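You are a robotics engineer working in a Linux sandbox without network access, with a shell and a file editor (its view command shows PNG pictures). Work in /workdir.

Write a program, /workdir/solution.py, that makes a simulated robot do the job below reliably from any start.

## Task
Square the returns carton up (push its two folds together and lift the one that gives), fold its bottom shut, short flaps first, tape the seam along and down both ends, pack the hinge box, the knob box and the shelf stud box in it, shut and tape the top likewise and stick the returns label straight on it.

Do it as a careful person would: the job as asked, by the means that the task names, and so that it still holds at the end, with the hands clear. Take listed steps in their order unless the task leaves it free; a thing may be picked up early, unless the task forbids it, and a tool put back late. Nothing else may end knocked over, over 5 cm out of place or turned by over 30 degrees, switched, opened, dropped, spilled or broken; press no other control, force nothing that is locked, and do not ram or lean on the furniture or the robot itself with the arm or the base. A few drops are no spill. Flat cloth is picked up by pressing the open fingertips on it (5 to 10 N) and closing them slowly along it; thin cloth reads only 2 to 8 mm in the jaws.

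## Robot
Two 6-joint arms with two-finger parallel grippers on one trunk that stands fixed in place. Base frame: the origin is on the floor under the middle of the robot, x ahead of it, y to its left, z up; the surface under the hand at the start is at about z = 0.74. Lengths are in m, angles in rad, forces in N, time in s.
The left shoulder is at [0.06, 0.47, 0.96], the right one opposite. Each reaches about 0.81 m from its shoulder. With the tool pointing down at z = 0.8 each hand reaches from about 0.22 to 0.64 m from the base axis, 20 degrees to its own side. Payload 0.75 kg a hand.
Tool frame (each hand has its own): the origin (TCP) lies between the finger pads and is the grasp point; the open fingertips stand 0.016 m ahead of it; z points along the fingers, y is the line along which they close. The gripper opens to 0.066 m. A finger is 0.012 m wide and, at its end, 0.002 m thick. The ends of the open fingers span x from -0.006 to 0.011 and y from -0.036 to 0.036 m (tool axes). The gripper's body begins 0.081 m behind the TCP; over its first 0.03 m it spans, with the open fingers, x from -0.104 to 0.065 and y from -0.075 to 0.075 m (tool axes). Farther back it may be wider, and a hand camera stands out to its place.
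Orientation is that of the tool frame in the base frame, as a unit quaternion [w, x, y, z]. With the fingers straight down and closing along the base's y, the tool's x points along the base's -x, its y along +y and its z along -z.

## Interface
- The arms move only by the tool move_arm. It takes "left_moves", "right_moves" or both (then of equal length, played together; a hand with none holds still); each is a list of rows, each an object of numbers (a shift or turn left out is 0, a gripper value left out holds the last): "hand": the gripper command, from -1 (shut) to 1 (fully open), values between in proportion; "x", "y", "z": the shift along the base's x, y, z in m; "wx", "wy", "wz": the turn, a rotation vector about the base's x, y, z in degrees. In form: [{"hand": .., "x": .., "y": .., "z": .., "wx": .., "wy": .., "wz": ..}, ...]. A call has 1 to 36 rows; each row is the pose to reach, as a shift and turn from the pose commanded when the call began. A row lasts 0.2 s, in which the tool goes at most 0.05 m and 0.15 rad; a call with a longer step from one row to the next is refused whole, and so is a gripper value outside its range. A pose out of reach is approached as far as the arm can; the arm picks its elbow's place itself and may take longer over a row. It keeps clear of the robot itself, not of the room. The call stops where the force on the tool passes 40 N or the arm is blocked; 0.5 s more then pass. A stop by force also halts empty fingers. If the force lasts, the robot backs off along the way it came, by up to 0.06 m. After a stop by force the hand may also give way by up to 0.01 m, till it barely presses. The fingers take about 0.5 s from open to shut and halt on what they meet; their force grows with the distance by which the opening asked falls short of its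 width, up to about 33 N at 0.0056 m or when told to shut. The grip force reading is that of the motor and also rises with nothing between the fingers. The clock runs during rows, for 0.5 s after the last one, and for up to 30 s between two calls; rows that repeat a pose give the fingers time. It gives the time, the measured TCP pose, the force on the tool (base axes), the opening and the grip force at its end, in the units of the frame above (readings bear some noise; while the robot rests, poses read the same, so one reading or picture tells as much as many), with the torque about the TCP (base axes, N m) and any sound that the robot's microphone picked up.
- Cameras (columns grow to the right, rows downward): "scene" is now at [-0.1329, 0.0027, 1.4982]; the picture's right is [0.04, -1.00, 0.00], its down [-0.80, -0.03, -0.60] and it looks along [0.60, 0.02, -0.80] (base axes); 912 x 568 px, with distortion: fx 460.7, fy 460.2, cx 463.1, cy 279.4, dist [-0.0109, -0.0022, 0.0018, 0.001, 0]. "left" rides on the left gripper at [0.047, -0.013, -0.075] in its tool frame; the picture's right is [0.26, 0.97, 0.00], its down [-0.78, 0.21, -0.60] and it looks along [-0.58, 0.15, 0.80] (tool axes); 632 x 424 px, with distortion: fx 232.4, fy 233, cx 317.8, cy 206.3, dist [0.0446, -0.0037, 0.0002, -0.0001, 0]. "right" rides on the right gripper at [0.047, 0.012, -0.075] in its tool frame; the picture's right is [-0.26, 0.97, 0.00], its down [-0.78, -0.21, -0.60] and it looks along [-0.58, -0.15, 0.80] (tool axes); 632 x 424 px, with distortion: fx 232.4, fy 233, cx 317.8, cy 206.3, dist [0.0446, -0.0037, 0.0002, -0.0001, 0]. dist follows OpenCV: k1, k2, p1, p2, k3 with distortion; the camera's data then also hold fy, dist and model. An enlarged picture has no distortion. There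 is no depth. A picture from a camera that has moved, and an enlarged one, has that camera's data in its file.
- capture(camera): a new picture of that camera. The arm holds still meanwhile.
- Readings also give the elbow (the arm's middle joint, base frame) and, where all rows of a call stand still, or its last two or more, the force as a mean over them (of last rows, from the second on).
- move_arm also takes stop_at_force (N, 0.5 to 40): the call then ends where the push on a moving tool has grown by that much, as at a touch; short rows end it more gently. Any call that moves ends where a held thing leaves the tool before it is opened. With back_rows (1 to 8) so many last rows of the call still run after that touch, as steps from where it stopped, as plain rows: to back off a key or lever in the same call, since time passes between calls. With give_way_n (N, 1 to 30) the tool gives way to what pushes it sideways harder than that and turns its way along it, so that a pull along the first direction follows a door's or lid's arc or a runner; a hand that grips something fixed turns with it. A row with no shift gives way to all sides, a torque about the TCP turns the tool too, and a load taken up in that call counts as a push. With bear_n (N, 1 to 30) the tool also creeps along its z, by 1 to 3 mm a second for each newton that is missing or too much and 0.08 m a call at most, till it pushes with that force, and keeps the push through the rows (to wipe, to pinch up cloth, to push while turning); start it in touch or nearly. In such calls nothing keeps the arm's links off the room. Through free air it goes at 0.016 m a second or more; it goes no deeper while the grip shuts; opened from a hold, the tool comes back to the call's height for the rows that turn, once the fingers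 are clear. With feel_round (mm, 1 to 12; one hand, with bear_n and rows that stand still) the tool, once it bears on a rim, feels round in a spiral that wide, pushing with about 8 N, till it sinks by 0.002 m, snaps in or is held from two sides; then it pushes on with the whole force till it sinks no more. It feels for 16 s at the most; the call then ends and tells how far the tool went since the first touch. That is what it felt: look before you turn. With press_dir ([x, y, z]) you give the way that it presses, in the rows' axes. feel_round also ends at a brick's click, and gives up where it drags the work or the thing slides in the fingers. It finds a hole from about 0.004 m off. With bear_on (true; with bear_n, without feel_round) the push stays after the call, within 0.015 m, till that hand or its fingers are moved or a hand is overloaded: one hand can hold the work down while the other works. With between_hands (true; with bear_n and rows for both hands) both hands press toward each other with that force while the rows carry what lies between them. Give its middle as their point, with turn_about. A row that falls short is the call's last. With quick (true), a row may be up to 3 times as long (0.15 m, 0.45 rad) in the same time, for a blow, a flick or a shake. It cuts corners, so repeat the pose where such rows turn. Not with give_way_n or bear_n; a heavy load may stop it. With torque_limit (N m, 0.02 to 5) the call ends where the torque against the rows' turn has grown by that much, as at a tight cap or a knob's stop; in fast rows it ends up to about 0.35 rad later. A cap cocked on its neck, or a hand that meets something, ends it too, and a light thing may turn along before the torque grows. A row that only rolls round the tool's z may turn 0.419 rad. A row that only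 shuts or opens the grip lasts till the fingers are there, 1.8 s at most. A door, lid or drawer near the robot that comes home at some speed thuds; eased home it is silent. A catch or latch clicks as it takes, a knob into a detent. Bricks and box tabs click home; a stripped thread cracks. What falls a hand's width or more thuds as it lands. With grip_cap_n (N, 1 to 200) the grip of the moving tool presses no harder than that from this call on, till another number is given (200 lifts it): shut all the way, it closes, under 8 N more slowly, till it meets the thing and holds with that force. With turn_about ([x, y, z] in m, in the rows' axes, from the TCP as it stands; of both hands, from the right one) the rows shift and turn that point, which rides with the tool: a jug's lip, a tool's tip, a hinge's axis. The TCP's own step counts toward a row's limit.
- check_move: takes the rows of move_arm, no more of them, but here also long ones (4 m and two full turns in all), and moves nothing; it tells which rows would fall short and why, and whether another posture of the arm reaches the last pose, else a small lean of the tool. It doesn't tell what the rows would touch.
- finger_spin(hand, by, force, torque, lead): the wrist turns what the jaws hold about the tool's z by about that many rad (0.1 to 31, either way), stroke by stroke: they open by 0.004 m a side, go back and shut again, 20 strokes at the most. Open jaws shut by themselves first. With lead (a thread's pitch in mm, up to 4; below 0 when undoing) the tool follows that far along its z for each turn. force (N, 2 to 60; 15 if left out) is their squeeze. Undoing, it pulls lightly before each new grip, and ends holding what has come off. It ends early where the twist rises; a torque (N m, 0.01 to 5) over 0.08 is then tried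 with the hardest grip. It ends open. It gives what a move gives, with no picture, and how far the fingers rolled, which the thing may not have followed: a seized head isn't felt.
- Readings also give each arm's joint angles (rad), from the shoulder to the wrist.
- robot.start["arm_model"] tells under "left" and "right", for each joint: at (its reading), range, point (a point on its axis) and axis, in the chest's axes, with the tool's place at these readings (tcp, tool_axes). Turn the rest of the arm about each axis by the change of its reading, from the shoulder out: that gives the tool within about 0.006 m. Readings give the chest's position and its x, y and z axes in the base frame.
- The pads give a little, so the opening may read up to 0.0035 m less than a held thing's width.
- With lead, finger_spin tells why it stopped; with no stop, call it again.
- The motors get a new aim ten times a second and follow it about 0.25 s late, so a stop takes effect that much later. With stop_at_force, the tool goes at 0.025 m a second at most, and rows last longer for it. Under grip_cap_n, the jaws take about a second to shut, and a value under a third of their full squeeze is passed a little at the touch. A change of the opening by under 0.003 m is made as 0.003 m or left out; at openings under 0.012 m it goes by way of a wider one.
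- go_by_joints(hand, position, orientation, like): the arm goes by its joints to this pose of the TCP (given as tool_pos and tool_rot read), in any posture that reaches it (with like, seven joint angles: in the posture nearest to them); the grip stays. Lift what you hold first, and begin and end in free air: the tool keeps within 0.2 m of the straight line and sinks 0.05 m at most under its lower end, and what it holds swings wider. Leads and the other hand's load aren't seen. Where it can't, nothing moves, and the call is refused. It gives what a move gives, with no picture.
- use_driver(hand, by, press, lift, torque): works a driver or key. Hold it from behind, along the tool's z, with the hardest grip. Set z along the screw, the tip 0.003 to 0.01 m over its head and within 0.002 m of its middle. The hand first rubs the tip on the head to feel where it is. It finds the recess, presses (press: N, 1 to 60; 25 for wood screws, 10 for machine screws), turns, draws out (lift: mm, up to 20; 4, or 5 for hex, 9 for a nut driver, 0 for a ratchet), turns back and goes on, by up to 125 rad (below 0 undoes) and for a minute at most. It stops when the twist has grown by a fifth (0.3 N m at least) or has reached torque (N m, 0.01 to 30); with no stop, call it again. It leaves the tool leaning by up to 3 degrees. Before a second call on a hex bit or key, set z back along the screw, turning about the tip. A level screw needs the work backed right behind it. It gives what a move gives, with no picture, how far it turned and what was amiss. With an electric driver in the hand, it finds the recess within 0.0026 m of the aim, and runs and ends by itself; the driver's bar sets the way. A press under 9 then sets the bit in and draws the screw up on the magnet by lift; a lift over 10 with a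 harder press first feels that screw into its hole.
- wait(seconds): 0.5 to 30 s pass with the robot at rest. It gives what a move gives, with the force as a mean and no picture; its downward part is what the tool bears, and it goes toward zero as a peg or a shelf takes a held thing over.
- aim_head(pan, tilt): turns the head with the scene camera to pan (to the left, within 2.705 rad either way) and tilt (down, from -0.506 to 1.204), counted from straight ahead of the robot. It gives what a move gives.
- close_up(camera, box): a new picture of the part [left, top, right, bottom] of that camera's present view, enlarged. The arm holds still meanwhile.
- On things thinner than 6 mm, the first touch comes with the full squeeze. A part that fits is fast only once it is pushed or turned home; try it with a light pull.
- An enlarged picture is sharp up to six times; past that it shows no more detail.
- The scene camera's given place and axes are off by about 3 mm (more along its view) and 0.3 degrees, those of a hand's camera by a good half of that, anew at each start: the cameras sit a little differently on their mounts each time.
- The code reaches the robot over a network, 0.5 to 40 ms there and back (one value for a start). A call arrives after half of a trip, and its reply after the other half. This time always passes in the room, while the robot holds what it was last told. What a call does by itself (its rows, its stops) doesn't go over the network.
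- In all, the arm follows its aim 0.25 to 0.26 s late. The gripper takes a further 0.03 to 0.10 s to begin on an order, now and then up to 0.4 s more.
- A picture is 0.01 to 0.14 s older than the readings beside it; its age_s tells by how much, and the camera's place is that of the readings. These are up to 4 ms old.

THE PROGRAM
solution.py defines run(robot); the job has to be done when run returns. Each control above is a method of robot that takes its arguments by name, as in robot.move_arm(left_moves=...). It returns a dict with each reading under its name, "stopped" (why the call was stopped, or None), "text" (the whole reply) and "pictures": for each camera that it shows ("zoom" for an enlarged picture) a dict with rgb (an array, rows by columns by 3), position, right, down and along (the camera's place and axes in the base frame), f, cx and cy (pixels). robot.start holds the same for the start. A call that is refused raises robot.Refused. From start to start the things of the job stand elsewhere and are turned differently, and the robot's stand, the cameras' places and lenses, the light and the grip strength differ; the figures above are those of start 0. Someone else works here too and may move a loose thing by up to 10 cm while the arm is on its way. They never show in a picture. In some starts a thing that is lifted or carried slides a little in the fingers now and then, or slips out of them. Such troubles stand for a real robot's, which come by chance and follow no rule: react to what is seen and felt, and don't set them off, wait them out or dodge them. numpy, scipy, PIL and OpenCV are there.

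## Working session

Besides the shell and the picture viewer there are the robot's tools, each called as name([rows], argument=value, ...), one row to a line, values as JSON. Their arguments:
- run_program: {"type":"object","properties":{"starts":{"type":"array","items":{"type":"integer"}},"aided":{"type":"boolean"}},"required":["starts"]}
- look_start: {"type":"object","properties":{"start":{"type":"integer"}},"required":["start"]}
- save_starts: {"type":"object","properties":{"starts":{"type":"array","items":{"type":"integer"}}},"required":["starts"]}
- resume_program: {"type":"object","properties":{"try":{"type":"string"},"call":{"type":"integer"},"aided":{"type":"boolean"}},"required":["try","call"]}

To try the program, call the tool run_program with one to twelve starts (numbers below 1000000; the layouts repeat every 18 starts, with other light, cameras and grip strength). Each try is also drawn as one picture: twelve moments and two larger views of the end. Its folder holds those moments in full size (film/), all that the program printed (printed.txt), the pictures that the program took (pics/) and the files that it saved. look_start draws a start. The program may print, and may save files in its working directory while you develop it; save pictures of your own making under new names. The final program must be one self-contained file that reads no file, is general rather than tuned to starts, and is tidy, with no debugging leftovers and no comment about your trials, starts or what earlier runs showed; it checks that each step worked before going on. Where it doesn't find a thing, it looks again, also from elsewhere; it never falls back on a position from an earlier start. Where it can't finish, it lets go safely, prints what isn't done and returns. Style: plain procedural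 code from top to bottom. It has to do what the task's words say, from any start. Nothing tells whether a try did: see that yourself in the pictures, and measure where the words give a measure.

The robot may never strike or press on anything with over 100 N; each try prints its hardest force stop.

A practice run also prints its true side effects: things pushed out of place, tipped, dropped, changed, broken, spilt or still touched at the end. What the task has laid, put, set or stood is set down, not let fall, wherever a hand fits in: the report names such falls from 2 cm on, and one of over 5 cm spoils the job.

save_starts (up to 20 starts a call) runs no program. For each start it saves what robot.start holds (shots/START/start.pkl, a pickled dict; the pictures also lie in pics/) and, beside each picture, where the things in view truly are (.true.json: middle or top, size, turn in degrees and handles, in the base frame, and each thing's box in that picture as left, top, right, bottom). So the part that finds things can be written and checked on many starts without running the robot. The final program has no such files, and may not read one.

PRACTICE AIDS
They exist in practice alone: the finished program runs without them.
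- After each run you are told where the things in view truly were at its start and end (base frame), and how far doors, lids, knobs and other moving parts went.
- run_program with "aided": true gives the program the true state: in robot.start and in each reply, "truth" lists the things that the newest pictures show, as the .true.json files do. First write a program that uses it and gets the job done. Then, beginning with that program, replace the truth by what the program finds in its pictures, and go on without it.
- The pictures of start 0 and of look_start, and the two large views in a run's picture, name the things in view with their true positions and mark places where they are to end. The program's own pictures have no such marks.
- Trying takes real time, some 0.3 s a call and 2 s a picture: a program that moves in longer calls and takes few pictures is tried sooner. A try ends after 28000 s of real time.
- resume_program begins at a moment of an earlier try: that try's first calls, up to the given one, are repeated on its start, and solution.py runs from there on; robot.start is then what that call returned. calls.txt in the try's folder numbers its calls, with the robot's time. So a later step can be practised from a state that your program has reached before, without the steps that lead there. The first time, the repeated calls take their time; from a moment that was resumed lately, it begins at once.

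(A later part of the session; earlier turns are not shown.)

```bash
cd /workdir && cat src/c_poses.py src/d_places.py
```

```text
# ------------------------------------------------------ poses for the steps
# Each function gives poses, or (left, right) pairs of them, for a carton whose middle is at O and whose seam
# has the heading yaw. The same poses serve to choose the places to work at and to do the work.

def dragging(hand, point, lean, swerve=0):
    """Shut fingertips on a point, leaning out from the shoulder."""
    return tip_at(point, leaning(heading(bearing(point - shoulder(hand)) + swerve), lean), -1, TIP_EDGE)


def showing(hand, x, y, way, lean, roll):
    """Open fingers over the table, side on to the head."""
    side = SIDE[hand]
    return tip_at(vec(x, y * side - 0.05, 0.875), leaning(heading(way * side), lean) @ turn(Z, roll * side), 1)


def on_box(centre, way, lean, above, grip):
    """Fingers astride a box whose length lies along way."""
    return tip_at(at_height(centre, TABLE + 0.015 + above) + way * 0.017, leaning(way, lean), grip)


def at_folds(F, yaw, gap, skew=0):
    """Open fingertips against the two folds of the lying carton, whose walls stand at skew."""
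    u, share = heading(yaw), max(skew - 25, 0) / 65
    return (tip_at(F - u * (0.185 + gap), leaning(u, 45 + 5 * share), 1),
            tip_at(F + u * (0.035 + gap + 0.15 * cos(skew)) + Z * 0.15 * sin(skew), leaning(-u, 30 + 25 * share), 1))


def on_flap(hinge, yaw, rise, grip):
    """Pinches a flap that points from its hinge toward the robot, risen by some degrees."""
    along = Z * sin(rise) - heading(yaw + 90) * cos(rise)
    return hinge + along * 0.055, axes(-along, heading(yaw)), grip


def upper_hinge(F, yaw, skew):
    """Where the upper bottom flap of the lying tube is hinged."""
    return F + heading(yaw) * (0.15 * cos(skew) - 0.075) - heading(yaw + 90) * 0.05 + Z * (0.004 + 0.15 * sin(skew))


def standing_up(O, skew):
    """Carries the upper bottom flap of the lying tube up and over, so that it comes to stand around O."""
    height = 0.15 * sin(skew)
    feet = at_height(O, TABLE) - X * height / 2 - Y * 0.04 * cos(skew)
    radius, last = np.hypot(0.175, height), np.degrees(np.arctan2(0.175, -height))
    return [on_flap(feet + (Z * sin(a) - X * cos(a)) * radius, -90, rise, -1)
            for a, rise in zip(np.linspace(75, last, 5), np.linspace(75, 88, 5))]


def short_flap_pinch(O, yaw, skew, lean, grip, bends=(0, 0)):
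    """Fingers astride both short flaps of the standing tube, which are bent inward by some degrees."""
    u, e = heading(yaw), heading(yaw + skew)
    pair = []
    for s, bend in zip((-1, 1), bends):
        out = np.cross(e, Z) * s
        along = Z * cos(lean) + out * sin(lean)
        pair.append((O + u * s * 0.1115 - e * 0.015 + Z * 0.048 + (Z * cos(bend) - out * sin(bend)) * 0.055,
                     turn(np.cross(e, along), 22) @ axes(-along, -e), grip))
    return pair


def folding(O, way, half, angle, radius, lean):
    """Open fingers on the backs of two facing flaps that stand at an angle; way runs from the left to the right one."""
    spot = vec(-0.006 + 0.017 * np.clip((angle - 30) / 50, 0, 1), 0, 0.016)
    return [tip_at(O + Z * 0.05 - inward * half + (inward * sin(angle) + Z * cos(angle)) * radius
                   + (Z * sin(angle) - inward * cos(angle)) * 0.0035, leaning(inward, lean), 1, spot)
            for inward in (way, -way)]


def first_folds(O, yaw):
    return [folding(O - Z * 0.002, heading(yaw), 0.11, *stage) for stage in (
        (-25, 0.062, 38), (15, 0.062, 38), (35, 0.06, 38), (55, 0.055, 38), (75, 0.05, 38), (110, 0.042, 38),
        (138, 0.04, 32))]


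def deep_folds(O, yaw):
    """Shut fingertips push the short flaps on, down between the standing long ones and out toward their walls."""
    u, n = heading(yaw), heading(yaw + 90)
    return [[tip_at(O + Z * 0.0475 + n * 0.03 - inward * 0.11 + (inward * sin(angle) + Z * cos(angle)) * radius
                    + (Z * sin(angle) - inward * cos(angle)) * 0.005, axes(n * 0.32 + inward * slant - Z, -n), -1)
             for inward in (u, -u)] for angle, radius, slant in (
        (40, 0.055, 0.35), (70, 0.05, 0.35), (95, 0.047, 0.32), (120, 0.043, 0.24), (145, 0.04, 0.12), (170, 0.04, 0.03))]


def closing(O, yaw, angle):
    """Open fingers on the backs of both long flaps."""
    return folding(O + Z * 0.001 - heading(yaw) * 0.025, heading(yaw - 90), 0.075, angle, 0.064 - angle * 1e-4, 55)


def turning(O, yaw, corner, gap, shut=True):
    """Open fingers astride two opposite corners; corner is the heading in which the left one of these points.

    The hands lie flatter and lower on a carton that is not shut, to keep off its standing flaps.
    """
    u, n, out = heading(yaw), heading(yaw + 90), heading(corner)
    lean, height = (38, 0.025) if shut else (58, -0.005)
    swerve = np.clip(90 - corner, -28, 28)
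    spot = u * HALF_LONG * np.sign(out @ u) + n * HALF_WIDE * np.sign(out @ n) + out * gap - heading(corner - swerve) * 0.033
    way, middle = heading(corner + swerve), O + Z * height
    return tip_at(middle + spot, leaning(-way, lean), 1), tip_at(middle - spot, leaning(way, lean), 1)


def turning_round(O, shut=True):
    """The ends of the strokes that turn the carton all the way round."""
    return [turning(O, corner - side, corner, 0.025, shut) for corner in (44, 136) for side in (45, 135)]


def lid(O):
    """The middle of the carton's shut upper face."""
    return O + Z * 0.055


def on_lid(O, yaw, along, across, above, hand, grip):
    """Fingertips on the shut long flaps, reaching in from the hand's side."""
    n = heading(yaw + 90)
    return tip_at(lid(O) + heading(yaw) * along + n * across + Z * above, leaning(-n * SIDE[hand], 58), grip, TIP_EDGE)


def holding_seam(O, yaw, above):
    """The left fingers lie across the near half of the seam and keep both long flaps down."""
    return on_lid(O, yaw, -0.071, -0.021, above, 'left', 0)


def backing(O, yaw, gap):
    """The open left fingertips stand behind the near wall, opposite the tape gun's roller."""
    u = heading(yaw)
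    return tip_at(lid(O) - u * (HALF_LONG + gap) - Z * 0.03, leaning(u, 28), 1, vec(-0.006, 0, 0.016))


def gun_axes(yaw, tilt):
    nose = heading(yaw) * cos(tilt) - Z * sin(tilt)
    top = heading(yaw) * sin(tilt) + Z * cos(tilt)
    return np.column_stack([nose, top, np.cross(nose, top)])


def gun_in_hand():
    """The gun's middle and axes in the right tool's frame."""
    return S['gun in hand']


def roller_in_hand():
    offset, in_hand = gun_in_hand()
    return offset + in_hand @ ROLLER


def gun_load():
    offset, in_hand = gun_in_hand()
    return offset + np.vstack([gun_parts()['roll'][::3], gun_parts()['roller'][::5]]) @ in_hand.T


def holding_gun(point, R, spot=ROLLER):
    """The right hand's pose that gives the gun the axes R and puts a spot of it on a point."""
    offset, in_hand = gun_in_hand()
    return tip_at(point, R @ in_hand.T, -1, offset + in_hand @ spot)


def rolling_up(gun, swerve):
    """From the gun on its side, the right hand rolls it upright on its nose, and lifts it."""
    middle, R = lying_gun(*gun)
    nose, upright = middle + R @ NOSE, gun_axes(swerve, 40)
    return ([holding_gun(nose + Z * 0.005 * min(share * 10, 1), part_turn(R, upright, share), NOSE)
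             for share in np.linspace(0, 0.7, 8)] + [holding_gun(nose + vec(-0.05, 0, 0.08), upright, NOSE)])


def hanging(gun, goal, side, lean):
    """The right hand lifts the gun by its handle's end, and lowers it at goal so that its nose trails and it lies down."""
    (middle, R), (there, Q) = lying_gun(*gun), lying_gun(*goal)
    down = leaning(Q[:, 0] * side * gun[3] * goal[3], 0)
    return ([(middle + R @ GUN_END + Z * up, leaning(R[:, 0] * side, lean), -1) for up in (-0.005, 0.15, 0.31)]
            + [(there + Q @ (GUN_END + X * on) + Z * up, turn(np.cross(Q[:, 0], Z), tilt) @ down, -1) for on, up, tilt in (
                (0.2, 0.3, 0), (0.2, 0.29, 40), (0.13, 0.262, 40), (0.06, 0.24, 40), (-0.02, 0.19, 35), (-0.02, 0.12, 20), (0, 0, 0))])


def taping(O, yaw, along, above, tilt=96):
    """The gun, nose down, with its roller's axle this far along the seam and over the lid.

    At the usual tilt the push on the lid shows as a torque on the grip, but not as one that pries it open.
    """
    return holding_gun(lid(O) + heading(yaw) * along + Z * above, gun_axes(yaw, tilt))


def rolling_over(O, yaw, roll, gap, pitch):
    """The left fingertips are the pivot; the open right hand rolls the carton by the other long wall.

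    Only the very ends of the fingers grip on card, so the right hand has to stay nearly square to the wall.
    """
    n, up = heading(yaw + 90), Z * cos(roll) + heading(yaw) * sin(roll)
    R, middle = axes(n * cos(pitch) - up * sin(pitch), -up * cos(pitch) - n * sin(pitch)), O + up * 0.016
    return (tip_at(middle + n * (HALF_WIDE + gap) + Z * 0.004, leaning(heading(yaw * 0.5 - 80), 62), -1),
            tip_at(middle - n * (HALF_WIDE + gap), R, 1, vec(0.002, 0, 0.016)))


def flipping(start, end, yaw, gap=0):
    high = at_height(start, 0.945), at_height(end, 0.935)
    stages = ([(start, 180, -10)] + [(high[0] + (high[1] - high[0]) * k, 180 - 180 * k, 6 * k - 3) for k in np.linspace(0, 1, 13)]
              + [(end + Z * 0.02, 0, 5), (end, 0, 7)])
    return [rolling_over(O, yaw, roll, gap, pitch) for O, roll, pitch in stages]


def beside(O, yaw, across, above, lean):
    """Open fingertips at both sides of the seam."""
    n = heading(yaw + 90)
    return [tip_at(O + Z * above + n * s * across, leaning(-n * s, lean), 1) for s in (1, -1)]


def spreading(O, yaw):
    return [beside(O, yaw, *stage) for stage in (
        (0.04, 0.15, 45), (0.04, 0.103, 42), (0.09, 0.098, 40), (0.115, 0.078, 35), (0.12, 0.053, 32), (0.117, 0.03, 30))]


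def in_carton(O, yaw, along, above, across=0):
    """The left hand with a box across the open carton, this far above its floor; near an end it leans off the flap."""
    n = heading(yaw + 90)
    middle = O + heading(yaw) * along + n * (across - 0.003)
    p, R, _ = on_box(middle, -n, 16, 0.007 + above, None)
    lean = turn(n, 600 * (np.clip(along, -0.027, 0.027) - along))
    return at_height(middle, p[2]) + lean @ ((p - middle) * FLAT), lean @ R, None


def entering(O, yaw):
    """The left hand brings a box in over the spread long flap, between the standing short ones."""
    return [in_carton(O, yaw, 0, above, across) for above, across in ((0.175, 0.2), (0.17, 0.07), (0.125, 0))]


def short_folds(O, yaw):
    """Shut fingertips reach in from the sides: the left behind the near flap, the right behind the far one."""
    u = heading(yaw)
    stages = [(angle, np.interp(angle, (50, 130), (0.058, 0.046)), np.interp(angle, (0, 140), (45, 20)))
              for angle in (-30, *range(0, 151, 10))]
    return [[tip_at(O + Z * 0.0475 - inward * 0.11 + (inward * sin(angle) + Z * cos(angle)) * radius
                    + (Z * sin(angle) - inward * cos(angle)) * 0.006, leaning(heading(yaw + way), lean), -1)
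             for inward, way in ((u, -65), (-u, 82))] for angle, radius, lean in stages]


def long_folds(O, yaw):
    """The long flaps are taken from outside, those of the top from below, as they have been spread."""
    start = ([closing(O, yaw, -45)] if O[2] == BOTTOM_UP else
             [beside(O, yaw, *stage) for stage in ((0.175, 0.06, 55), (0.135, 0.068, 55), (0.11, 0.098, 55))])
    return start + [closing(O, yaw, angle) for angle in (*range(0, 65, 4), 70, 78, 90, 96)]


def holding_label(point, yaw, pitch, grip):
    """The left hand, closing up and down, with its fingers pitched down along the heading yaw."""
    z = heading(yaw) * cos(pitch) - Z * sin(pitch)
    return point, axes(z, heading(yaw + 90)), grip


def at_feeder(label, along, above, pitch, swerve):
    """Half open fingertips, one over the other, this far in from the label's free end."""
    centre, yaw = label
    R = holding_label(centre, yaw + swerve, pitch, None)[1]
    return tip_at(centre + heading(yaw) * (along - LABEL_LONG / 2) + Z * above, R, 0.4)


def label_spot(O, yaw):
    return lid(O) + heading(yaw + 90) * 0.03


def dabbing(point, yaw):
    return tip_at(point, leaning(heading(yaw + 90), 30), -1, TIP_EDGE)


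# ---------------------------------------------------------- places to work
# For a carton over the origin with its seam at some heading, each to_... function gives what a step needs:
# the poses of the left hand, those of the right hand, points that the carton and the tape gun take up,
# and how far behind the table's near edge the carton's middle has to lie.

PLACES = np.array([(x, y, 0) for x in np.arange(0.31, 0.52, 0.01) for y in np.arange(-0.3, 0.1, 0.01)])
SEAM_YAWS = (-20, -30, -10, 0, 10)
SETBACK = {BOTTOM_UP: 0.115, UPRIGHT: 0.085}
LYING, BOTTOM, TOP = Z * TABLE, Z * BOTTOM_UP, Z * UPRIGHT


def footprint(yaw, half_long=HALF_LONG, half_wide=HALF_WIDE):
    return [heading(yaw) * a * half_long + heading(yaw + 90) * b * half_wide + Z * 0.75
            for a in np.linspace(-1, 1, 7) for b in np.linspace(-1, 1, 5)]


def to_drag(yaw):
    return [dragging('left', vec(0.4, -0.2, TABLE) - heading(yaw) * 0.13, 45)], [], footprint(yaw, 0.185, 0.125), 0.06


def to_square(yaw):
    left, right = zip(at_folds(LYING, yaw, 0.022), at_folds(LYING, yaw, 0, 40), at_folds(LYING, yaw, 0, 88))
    pinch = on_flap(upper_hinge(LYING, yaw, 48), yaw, 45, 0.6)
    return left, right + (pinch, shifted(pinch, -0.03 * pinch[1][:, 2])), footprint(yaw, 0.185, 0.125), 0.06


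def to_stand(yaw):
    left, right = short_flap_pinch(BOTTOM, yaw, 48, 15, 0.6)
    return [left], [right] + standing_up(BOTTOM, 48), footprint(yaw, 0.165, 0.07), 0.09


def to_fold_short(yaw):
    pairs = [short_flap_pinch(BOTTOM, yaw, skew, 10, -1) for skew in (90, 143)]
    return (*zip(*pairs, *first_folds(BOTTOM, yaw), *deep_folds(BOTTOM, yaw)), footprint(yaw), 0.1)


def to_turn(z, shut):
    disc = [point for yaw in range(0, 180, 30) for point in footprint(yaw)]
    return lambda yaw: (*zip(*turning_round(Z * z, shut)), disc, SETBACK[z])


def to_tape(z):
    def needs(yaw):
        poses = [taping(Z * z, yaw, *spot) for spot in ((-0.015, 0.012), (0.11, 0.06), (0.155, 0.05, WALL_TILT), (0.155, -0.045, WALL_TILT))]
        gun = hand_points(poses, gun_load())[:, len(GRIPPER) + len(FINGERS):].reshape(-1, 3)
        return [holding_seam(Z * z, yaw, 0), backing(Z * z, yaw, 0.015)], poses, footprint(yaw) + list(gun), SETBACK[z]
    return needs


def to_shut(z):
    def needs(yaw):
        left, right = zip(*long_folds(Z * z, yaw)[::2])
        hold, tape, solid, setback = to_tape(z)(yaw)
        return list(left) + hold, list(right) + tape, solid, setback
    return needs


def to_lift(yaw):
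    return (*zip(*flipping(BOTTOM, TOP, yaw)[:2]), footprint(yaw), 0.11)


def to_pack(yaw):
    left, right = zip(*flipping(BOTTOM, TOP, yaw)[1:], *spreading(TOP, yaw), *short_folds(TOP, yaw)[::2])
    boxes = [in_carton(TOP, yaw, along, above) for _, along, above in PACKING] + entering(TOP, yaw)[1:]
    legs = [heading(yaw) * 0.17 * cos(a) + heading(yaw + 90) * side * HALF_WIDE + Z * (0.937 + 0.17 * sin(a))
            for a in (-40, -20, 0, 20) for side in (-1, 1)]
    shut_left, shut_right, solid, setback = to_shut(UPRIGHT)(yaw)
    return list(left) + boxes + shut_left, list(right) + shut_right, solid + legs, setback


def to_label(yaw):
    spot, u = label_spot(TOP, yaw), heading(yaw)
    return ([holding_label(spot - u * back + Z * above, yaw, 20, -1) for back, above in ((0.055, 0.08), (0.085, 0.01))],
            [dabbing(spot + u * along, yaw) for along in (-0.043, 0.04)], footprint(yaw), 0.085)


def margin(needs, yaw, blocks, places):
    left, right, solid, setback = needs(yaw)
    return np.min([clearance(np.array(solid), blocks, places), places[:, 0] - S['near edge'] - setback]
                  + [ease(hand, poses, blocks, places) for hand, poses in zip(HANDS, (left, right)) if poses], axis=0)


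def choose(needs, yaws, here, blocks):
    """The place near here and the heading that suit a step best, and the margin that they leave."""
    best = None
    for rank, yaw in enumerate(yaws):
        margins = margin(needs, yaw, blocks, PLACES)
        scores = np.minimum(margins, 0.025) - 0.05 * np.linalg.norm(PLACES - here * FLAT, axis=1) - 0.001 * rank
        if best is None or scores.max() > best[0]:
            best = scores.max(), PLACES[scores.argmax()], yaw, margins[scores.argmax()]
    return best[1:]


def suits(needs, O, yaw, best):
    """Whether the step can as well be done where the carton is."""
    return margin(needs, yaw, obstacles('carton'), (O * FLAT)[None])[0] > min(0.012, best - 0.006)


def plan_work():
    """Notes the room that the work on the carton will take, so that the boxes can be kept out of it."""
    blocks = obstacles('carton', *BOXES)
    here, yaw = S['carton']
    cloud = []
    for needs, yaws in ((to_square, (-90, -80, -100)), (to_stand, [-90]), (to_fold_short, [-90]),
                        (to_turn(BOTTOM_UP, False), [0]), (to_shut(BOTTOM_UP), SEAM_YAWS),
                        (to_turn(BOTTOM_UP, True), [0]), (to_pack, SEAM_YAWS)):
        here, yaw, _ = choose(needs, yaws, here, blocks)
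        left, right, solid, _ = needs(yaw)
        cloud += [here + solid, here + hand_points(list(left) + list(right)).reshape(-1, 3)]
    S['work room'] = np.vstack(cloud)
    S['packing place'] = here, yaw
```

```bash
cd /workdir && cat src/f_boxes.py src/g_bottom.py
```

```text
# --------------------------------------------------------------- the boxes


def astride(centre, yaw, grasp, above, grip):
    """Fingers astride a box in a grasp: by how much they are turned from its length, their lean, and how far they hold back."""
    turned, lean, back = grasp
    return on_box(centre - heading(yaw + 180 * round(turned / 180)) * back, heading(yaw + turned), lean, above, grip)


def box_grasp(hand, centre, yaw, blocks, grasps=NEAT_GRASPS):
    """The margin of the best grasp on a box, and that grasp."""
    room, best = easiest(hand, [[astride(centre, yaw, grasp, above, 1) for above in (0, 0.06)] for grasp in grasps], blocks)
    return room, grasps[best]


def rough_grasps(name):
    """A narrow box may be taken askew; it turns straight between the fingers."""
    askew = min(1100 * (0.063 - BOXES[name][2]), 25)
    return [(end + askew * k, lean, 0.02 * abs(k) or back) for k in (0, 0.6, -0.6, 1, -1) for back in (0, 0.025)[:2 - bool(k)]
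            for lean in (16, 28, 40, 50) for end in (0, 180)]


def take_box(hand, name, grasp):
    """Picks a box up, aiming by the hand's own camera."""
    centre, yaw = S[name]
    _, length, width, height = BOXES[name]
    travel(**{hand: astride(centre, yaw, grasp, 0.06, 1)})
    for above in (0.04, None):
        found = find_box(look(hand), name)
        require(found and np.linalg.norm(found[0] - centre) < 0.03, 'the %s is not under the hand' % name)
        centre, yaw = found[0], yaw + wrap(found[1] - yaw, 180)
        if above:
            move(**{hand: astride(centre, yaw, grasp, above, 1)})
            settle([hand])
    clear = move(**{hand: [astride(centre, yaw, grasp, above, 1) for above in (0.035, 0)]}, speed=0.06)
    require(clear and lag(hand)[2] > -0.016, 'a finger has landed on something beside the ' + name)
    settle([hand])
    grip([hand], -1, 15)
    require(0.022 < opening(hand) < 0.06, 'the fingers have missed the ' + name)
    p, R, _ = measured(hand)
    S['load'][hand] = (cuboid(centre, turn(Z, yaw + grasp[0]), vec(length, width, height)) - p) @ R
    S['busy'][hand], S['taken at'] = name, aim(hand)
    del S['blocks'][name]
    require(move(**{hand: raised(hand, aim(hand), 0.05)}, speed=0.12), 'the %s has slipped' % name)


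def set_down(hand, pose):
    """Lowers the held box from just above the pose until it stands, and opens the fingers a little."""
    name = S['busy'][hand]
    move(**{hand: shifted(pose, Z * 0.016)}, speed=0.1)
    settle([hand])
    for _ in range(12):
        if measured(hand)[0][2] < pose[0][2] - 0.005 or force(hand)[2] > 8:
            break
        nudge([hand], -Z * 0.004, speed=0.05)
    require(opening(hand) > 0.022, 'the %s has slipped' % name)
    require(measured(hand)[0][2] < pose[0][2] + 0.014, 'the %s has landed on something' % name)
    grip([hand], jaws(opening(hand) + 0.012))
    S['busy'][hand], S['load'][hand] = None, ()


def put_box_back(hand):
    travel(**{hand: shifted(S['taken at'], Z * 0.05)}, exact=False)
    set_down(hand, S['taken at'])


def leeway(name, spots, yaw):
    """How well a box could stay at each spot: clear of the work, in the left hand's reach for packing, and in sight."""
    blocks = obstacles(name, 'carton') + [block(*S['packing place'], 0.24, 0.3, 0.9)]
    reach = np.max([ease('left', [astride(0 * Z, yaw, grasp, above, 1) for above in (0, 0.06)], blocks, spots)
                    for grasp in NEAT_GRASPS], axis=0)
    apart = clearance(S['work room'], [box_block(name, 0 * Z, yaw)], -spots)
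    hidden = clearance(np.outer((0.02, 0.06, 0.11), (-0.75, -0.38, 1)) + Z * 0.77, blocks, spots) < 0.01
    return np.minimum(reach - 0.006, apart - 0.015) - 0.006 * hidden


def parking_place(hand, name, grasp):
    """The best place at which this hand can put a box down: its leeway, the middle and the box's heading."""
    spots = np.array([(x, y, 0) for x in np.arange(S['near edge'] + 0.05, 0.6, 0.02)
                      for y in np.arange(-0.16, S['left edge'] - 0.05, 0.02)])
    blocks, best = obstacles(name), (-1, None)
    for yaw in range(-150, 181, 30):
        room = np.minimum(ease(hand, [astride(0 * Z, yaw, (0, *grasp[1:]), above, 1) for above in (0, 0.06)], blocks, spots),
                          clearance(np.array(footprint(yaw, 0.06, 0.05)), blocks, spots))
        free = spots[room > 0.006]
        if len(free):
            later = leeway(name, free, yaw)
            scores = (np.minimum(later, 0.02) + 0.5 * np.minimum(room[room > 0.006], 0.02)
                      - 0.01 * np.linalg.norm(free - S[name][0] * FLAT, axis=1) + 0.01 * free[:, 1])
            k = scores.argmax()
            best = max(best, (scores[k], (later[k], free[k], yaw)), key=lambda found: found[0])
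    return best[1]


def drag_box(name):
    """Slides a box that is hard to grasp to where that is easy, with a fingertip on its top. False if it cannot."""
    centre, yaw = S[name]
    top, blocks = at_height(centre, TABLE + BOXES[name][3]), obstacles(name)
    body = footprint(yaw, BOXES[name][1] / 2, BOXES[name][2] / 2) + centre * FLAT
    for by in (heading(a) * far for far in (0.04, 0.07, 0.11) for a in range(180, 540, 30)):
        if (clearance(body, blocks, np.outer((0.4, 0.7, 1), by)).min() > 0.003 and centre[0] + by[0] > S['near edge'] + 0.04
                and max(box_grasp(hand, centre + by, yaw, blocks, rough_grasps(name)[:16])[0] for hand in HANDS) > 0.016):
            for hand in HANDS:
                ways = [[dragging(hand, top + shift, lean, swerve) for shift in (Z * 0.03, 0 * Z, by)]
                        for lean in (15, 28, 40) for swerve in (0, 35, -35, 70, -70)]
                room, best = easiest(hand, ways, blocks)
                if room > 0.008:
                    travel(**{hand: ways[best][0]})
                    require(press([hand], 0.007), 'the fingertip has missed the ' + name)
                    nudge([hand], by + unit(by) * 0.008, speed=0.04)
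                    nudge([hand], Z * 0.05)
                    stand_clear([hand])
                    return True


def shift_box(name):
    """Moves a box one step toward a place where it may stay. False if there is no better place for it."""
    centre, yaw = see_box(name)
    options = [(*box_grasp(hand, centre, yaw, obstacles(name), rough_grasps(name)), hand) for hand in HANDS]
    room, grasp, hand = max(options, key=lambda option: min(option[0], 0.01))
    if room > 0.01 or not drag_box(name):
        require(room > -0.002, 'no hand can get at the ' + name)
        place = parking_place(hand, name, grasp)
        if not place or place[0] < leeway(name, (centre * FLAT)[None], yaw)[0] + 0.006:
            return False
        take_box(hand, name, grasp)
        pose = astride(*place[1:], (0, *grasp[1:]), 0, None)
        travel(**{hand: shifted(pose, Z * 0.05)}, exact=False)
        set_down(hand, pose)
        S[name] = at_height(place[1], centre[2]), place[2]
        S['blocks'][name] = [box_block(name, *S[name])]
        move(**{hand: raised(hand, aim(hand), 0.06)})
        stand_clear([hand])
    see_box(name)
    return True


def clear_boxes():
    """Moves the boxes that are in the way or hard to reach, those first that are easiest to take."""
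    settled = []
    for _ in range(10):
        names = [name for name in BOXES if name not in settled and leeway(name, (S[name][0] * FLAT)[None], S[name][1])[0] < 0]
        if names:
            name = max(names, key=lambda name: box_grasp('left', *S[name], obstacles(name), rough_grasps(name)[:8])[0])
            settled = [] if persist(shift_box, name) else settled + [name]


# ------------------------------------------------- squaring and the bottom

def drag_flat(goal, goal_yaw):
    """Slides the flat carton with a fingertip of each hand, or of the right alone if the left cannot reach."""
    F, yaw = S['carton']
    blocks, ways = obstacles('carton'), {}
    for hand in HANDS:
        options = [[dragging(hand, F + (goal - F) * k * FLAT - heading(yaw + (goal_yaw - yaw) * k) * along * SIDE[hand]
                             + Z * 0.008, lean) for k in np.linspace(0, 1, 4)]
                   for lean in (20, 35, 50, 62) for along in (0.11, 0.15, 0.06)]
        room, best = easiest(hand, options, blocks)
        if room > 0.003:
            ways[hand] = options[best]
    if len(ways) < 2:
        hand = 'left' if 'left' in ways else 'right'
        options = [[dragging(hand, F + (goal - F) * k * FLAT + Z * 0.008, lean) for k in (0, 0.8)] for lean in (20, 35, 50, 62)]
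        ways = {hand: options[easiest(hand, options, blocks)[1]]}
    approach(**{hand: shifted(way[0], Z * 0.025) for hand, way in ways.items()})
    require(press(list(ways), 0.011), 'the fingertips have not met the flat carton')
    move(**{hand: [shifted(pose, aim(hand)[0] - way[0][0]) for pose in way[1:]] for hand, way in ways.items()}, speed=0.06)
    nudge(list(ways), Z * 0.05)
    S['carton'] = at_height(goal, TABLE), goal_yaw if len(ways) == 2 else yaw


def place_flat():
    F, yaw = see_flat()
    goal, goal_yaw, best = choose(to_square, (-90, -80, -100), F, obstacles('carton'))
    for _ in range(5):
        if suits(to_square, F, yaw, best) and abs(yaw + 90) < 18:
            return
        drag_flat(goal, goal_yaw)
        F, yaw = see_flat()


def fold_span():
    """How far the fingertips of the two hands are apart."""
    tips = [p + R @ TIP for p, R, _ in map(measured, HANDS)]
    return np.linalg.norm(tips[0] - tips[1])


def close_in(u):
    """From a touch on the table, the fingertips skim it until the folds hold them back; pressed down they would stick."""
    floor = {hand: measured(hand)[0][2] for hand in HANDS}
    nudge(HANDS, Z * 0.005)
    for _ in range(24):
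        steps = {}
        for hand in HANDS:
            inward, height = u * SIDE[hand], measured(hand)[0][2] - floor[hand]
            push = lag(hand) @ inward
            if push < 0.013 or height < 0.0005:
                steps[hand] = aim(hand, inward * 0.004 * (push < 0.013) + Z * (0.0018 - height))
        if not steps:
            return
        move(**steps, speed=0.03)


def push_folds():
    """Pushes the two folds together and lifts the right one, until the carton opens into a tube."""
    place_flat()
    F, yaw = S['carton']
    u = heading(yaw)
    approach(*[shifted(pose, Z * 0.028) for pose in at_folds(F, yaw, 0.016)])
    require(press(HANDS, 0.005), 'the fingertips have not met the table')
    close_in(u)
    move(right=aim('right', Z * 0.085 - u * 0.016), speed=0.06)
    span = fold_span()
    for _ in range(20):
        relief = (force('left') - u * (force('left') @ u) - Z * 7) * 0.0003
        if fold_span() < span - 0.01 or not move(aim('left', u * 0.002 + relief), aim('right', Z * 0.001 - u * 0.004),
                                                 speed=0.012):
            break
    move(aim('left', (0.008 - lag('left') @ u) * u), aim('right', (-0.012 - lag('right') @ u) * u), speed=0.05)
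    (left, R, _), (right, _, _) = measured('left'), measured('right')
    F = at_height(left + R @ TIP + u * 0.185, TABLE)
    F += heading(yaw + 90) * ((right - left) @ heading(yaw + 90))
    retrim('left', aim('left')[0] - at_folds(F, yaw, 0)[0][0])
    S['trim']['right'] = -u * 0.008, S['trim']['right'][1]
    require(move_both([at_folds(F, yaw, 0, skew) for skew in (42, 55, 70, 80, 88)], speed=0.05), 'the folds do not give')
    call('wait', seconds=20)
    move(aim('left', Z * 0.05 - u * 0.04), [at_folds(F, yaw, 0.005, skew)[1] for skew in (70, 55)]
         + [at_folds(F, yaw, 0.04, 45)[1]], speed=0.08)
    S['carton'] = F, yaw
    require(see_lying(48) > 28, 'the carton has stayed flat')


def see_lying(skew):
    return see_carton(lambda x, y, yaw, skew: lying_panels(*(vec(x, y, 0) + heading(yaw) * 0.075 * (cos(skew) - 1))[:2], yaw, skew),
                      TABLE, (skew,), (10,))[0]


def stand_up():
    """Lifts the lying tube by its upper bottom flap and stands it on its top flaps."""
    stand_clear(['left'])
    skew = see_lying(48)
    F, yaw = S['carton']
    O = choose(to_stand, [-90], F, obstacles('carton'))[0] + BOTTOM
    hinge = upper_hinge(F, yaw, skew)
    pinch = on_flap(hinge, yaw, 45, 0.8)
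    over_edge = hinge - heading(yaw + 90) * 0.058 + Z * 0.004, pinch[1], 0.8
    approach(right=shifted(over_edge, -0.045 * pinch[1][:, 2] - heading(yaw + 90) * 0.01))
    move(right=over_edge, speed=0.08)
    move(right=[on_flap(hinge, yaw, 20, -1)[:1] + (pinch[1], -1)] + [gripping(pinch, -1)] * 4, speed=0.04, grip_cap_n=20)
    way = standing_up(O, skew)
    half = (pinch[0] + way[0][0]) / 2 + Z * 0.01, part_turn(pinch[1], way[0][1], 0.5), -1
    require(move(right=[half] + way, speed=0.08), 'the tube has caught on something')
    grip(['right'], 0.3)
    move(right=raised('right', aim('right'), 0.05))
    S['carton'], S['skew'] = (O, -90), skew
    stand_clear(['right'])


def make_square():
    """Pinches both short flaps and bends the walls past square, by more than they spring back.

    The tube is left a shade over square: from there it cannot sag back under the push on its flaps.
    """
    spring, rest = 60, 93
    skew, bends = see_tube(S['skew'])
    goal, _, best = choose(to_fold_short, [-90], S['carton'][0], obstacles('carton'))
    for _ in range(6):
        O, yaw = S['carton']
        if abs(skew - rest - 0.5) < 3 and suits(to_fold_short, O, yaw, best):
            return
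        pair = short_flap_pinch(O, yaw, skew, 12, 0.5, bends)
        approach(*[shifted(pose, Z * 0.048) for pose in pair])
        move_both([pair], speed=0.08)
        landed = min(lag(hand)[2] for hand in HANDS) < -0.02
        if not landed:
            grip(HANDS, -1)
        held = not landed and min(opening(hand) for hand in HANDS) > 0.001
        if held:
            bend = lambda *angles: move_both([short_flap_pinch(goal + BOTTOM + Z * 0.005, -90, angle, 3, -1)
                                              for angle in angles], speed=0.1)
            if skew < rest - 2.5:
                require(bend((skew + 90) / 2, 90, 90 + spring / 2, 90 + spring), 'the walls do not give')
                call('wait', seconds=15)
                bend(90 + spring / 2)
                spring = min(spring + 6, 70)
            bend(rest)
            nudge(HANDS, -Z * 0.007)
            S['carton'], skew = (goal + BOTTOM, -90), rest
        grip(HANDS, 0.3)
        move(*[raised(hand, aim(hand), 0.05) for hand in HANDS])
        stand_clear()
        skew, bends = see_tube(skew)
    require(abs(skew - 90) < 7, 'the carton does not stay square')


def lay_short_flaps():
    """Lays the short bottom flaps down with open fingers, which keep the loose tube square meanwhile."""
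    see_tube(93)
    O, yaw = S['carton']
    folds = first_folds(O, yaw)
    approach(*[shifted(pose, Z * 0.04) for pose in folds[0]])
    require(move_both(folds, speed=0.07), 'the short flaps do not give')
    call('wait', seconds=5)
    move_both([folding(O, heading(yaw), 0.11, *stage) for stage in ((100, 0.04, 38), (70, 0.045, 38), (35, 0.06, 38),
                                                                    (-10, 0.08, 38))], speed=0.1)
    S['flaps'] = 0, 70


def sink_short_flaps():
    """Bends the short bottom flaps far in and holds them, so that they spring back no higher than level."""
    folds = deep_folds(*see_standing())
    approach(*[shifted(pose, Z * 0.03) for pose in folds[0]])
    require(move_both(folds, speed=0.06), 'the short flaps do not give')
    call('wait', seconds=20)
    move_both([folds[3], folds[1], [shifted(pose, Z * 0.04) for pose in folds[0]]], speed=0.1)
    S['flaps'] = 0, 90


# ------------------------------------------------------ turning and shutting

def stroke(goal_yaw, over, goal):
    """Takes the carton by two corners, slides it to over and turns it toward goal_yaw; once there, slides it to goal."""
    O, yaw = S['carton']
    shut = min(S['flaps']) >= 90
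    corner, by = max(((a, np.clip(a + goal_yaw - yaw, min(a, 42), max(a, 138)) - a)
                      for a in yaw + 45 + 90 * np.arange(-8, 9) if 35 < a < 145),
                     key=lambda option: abs(option[1]) - 0.01 * abs(option[0] - 90))
    last = abs(yaw + by - goal_yaw) < 1
    over, goal = (O + goal) / 2 if last and abs(by) < 30 else over, at_height(goal if last else over, O[2])
    stage = lambda place, turned, gap: turning(at_height(place, O[2]), yaw + turned, corner + turned, gap, shut)
    approach(*stage(O, 0, 0.028))
    move_both([stage(O, 0, 0.008)], speed=0.08)
    pinch_between(heading(corner), 0.011 if shut else 0.005)
    gap = (aim('left')[0] - aim('right')[0] - np.subtract(*[pose[0] for pose in stage(O, 0, 0)])) @ heading(corner) / 2
    require(move_both([stage(over, by * k, gap) for k in np.linspace(0, 1, 2 + int(abs(by) / 12))]
                      + [stage(goal, by, gap)], speed=0.08), 'the carton does not slide')
    miss = np.mean([pose[0] - measured(hand)[0] for hand, pose in zip(HANDS, stage(goal, by, gap))], axis=0)
    move_both([stage(goal + miss, by, gap), stage(goal + miss / 2, by, 0.035)], speed=0.08)
    S['carton'] = goal, yaw + by


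def arrange(needs, yaws, extra=0):
    """Slides and turns the standing carton until it suits a step; extra turns it end for end on the way."""
    O, yaw = see_standing()
    blocks = obstacles('carton')
    over = choose(to_turn(O[2], min(S['flaps']) >= 90), [0], O, blocks)[0]
    goal, goal_yaw, best = choose(needs, yaws, O, blocks)
    ends = 180 * np.floor((yaw - goal_yaw + 100) / 180) + extra
    for _ in range(8):
        by = goal_yaw + ends - yaw
        if (abs(by) < 6 and np.linalg.norm(goal - O * FLAT) < 0.009
                or abs(by) < (25 if len(yaws) > 1 else 6) and suits(needs, O, yaw - ends, best)):
            break
        persist(stroke, goal_yaw + ends, over, goal)
        halfway = (yaw + 2 * S['carton'][1]) / 3
        O, yaw = see_standing()
        yaw = halfway + wrap(yaw - halfway, 180)
        S['carton'] = O, yaw
    require(abs(goal_yaw + ends - yaw) < 30, 'the carton does not turn')
    S['carton'] = O, yaw - ends
    return S['carton']


def spread_flaps():
    """Bends the long flaps outward, so that the hands can reach into the carton from its sides."""
    O, yaw = see_standing()
    spreads = spreading(O, yaw)
    approach(*spreads[0])
    require(move_both(spreads[1:], speed=0.08), 'the long flaps do not spread')
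    call('wait', seconds=2)
    move_both([beside(O, yaw, 0.13, 0.07, 35), beside(O, yaw, 0.15, 0.14, 40)], speed=0.12)
    S['flaps'] = -62, S['flaps'][1]


def fold_short():
    """Bends the short flaps far in and holds them, so that they spring back no higher than level."""
    O, yaw = see_standing()
    folds = short_folds(O, yaw)
    approach(*[shifted(pose, Z * 0.045) for pose in folds[0]])
    bear_through(folds, 0.05)
    down = all(measured(hand)[0][2] < pose[0][2] + 0.012 for hand, pose in zip(HANDS, folds[-1]))
    call('wait', seconds=20 if down else 0.5)
    for hand in HANDS:
        S['trim'][hand] = Z * 0.008, S['trim'][hand][1]
    move_both([folds[-3], folds[-6], [shifted(pose, Z * 0.06) for pose in folds[-9]]], speed=0.1)
    S['flaps'] = S['flaps'][0], 90 if down else 50
    require(down, 'a short flap has not gone down')


def hold_seam():
    """With both long flaps under the hands, the left takes them over and the right leaves."""
    O, yaw = S['carton']
    S['trim']['left'] = S['trim']['left'][0] * Z * 0.5, S['trim']['left'][1]
    move(left=[on_lid(O, yaw, -0.065, 0.022, 0.006, 'left', 0), holding_seam(O, yaw, 0.016)],
         right=aim('right', heading(yaw) * 0.05), speed=0.05)
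    move(left=holding_seam(O, yaw, -0.018), speed=0.05)
    move(right=aim('right', Z * 0.06 - heading(yaw + 90) * 0.11))


def flap_raised():
    """Whether the carton looks more as if a long flap had sprung up than as if it were shut."""
    (O, yaw), picture = S['carton'], look_close(lid(S['carton'][0]), 0.46)
    shut, *sprung = [find_carton(picture, lambda x, y, yaw: standing_panels(O[2], x, y, yaw, 90, *flaps, 90, 90),
                                 (O[0], O[1], yaw), (0.01, 0.01, 4))[1] for flaps in ((90, 90), (40, 90), (90, 40), (15, 90), (90, 15))]
    return max(sprung) > shut + 0.012


def fold_long():
    """Folds both long flaps down at once and leaves the left hand on them.

    While the flaps are still steep the carton slides to midway between the hands, so it is taken to be there.
    """
    O, yaw = see_standing()
    folds, n = long_folds(O, yaw), heading(yaw + 90)
    approach(*folds[0])
    if not bear_through(folds[1:-13], 0.055):
        S['flaps'] = 0, 80
        raise RuntimeError('the long flaps jam on the short ones')
    O = O + n * np.mean([(measured(hand)[0] - O) @ n for hand in HANDS])
    S['carton'], S['flaps'] = (O, yaw), (40, 90)
    require(bear_through(long_folds(O, yaw)[-13:], 0.055), 'the long flaps do not come down')
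    hold_seam()
    require(not flap_raised(), 'a long flap has sprung up')
    S['flaps'], S['busy']['left'] = (90, 90), 'seam'
    see_standing()
```

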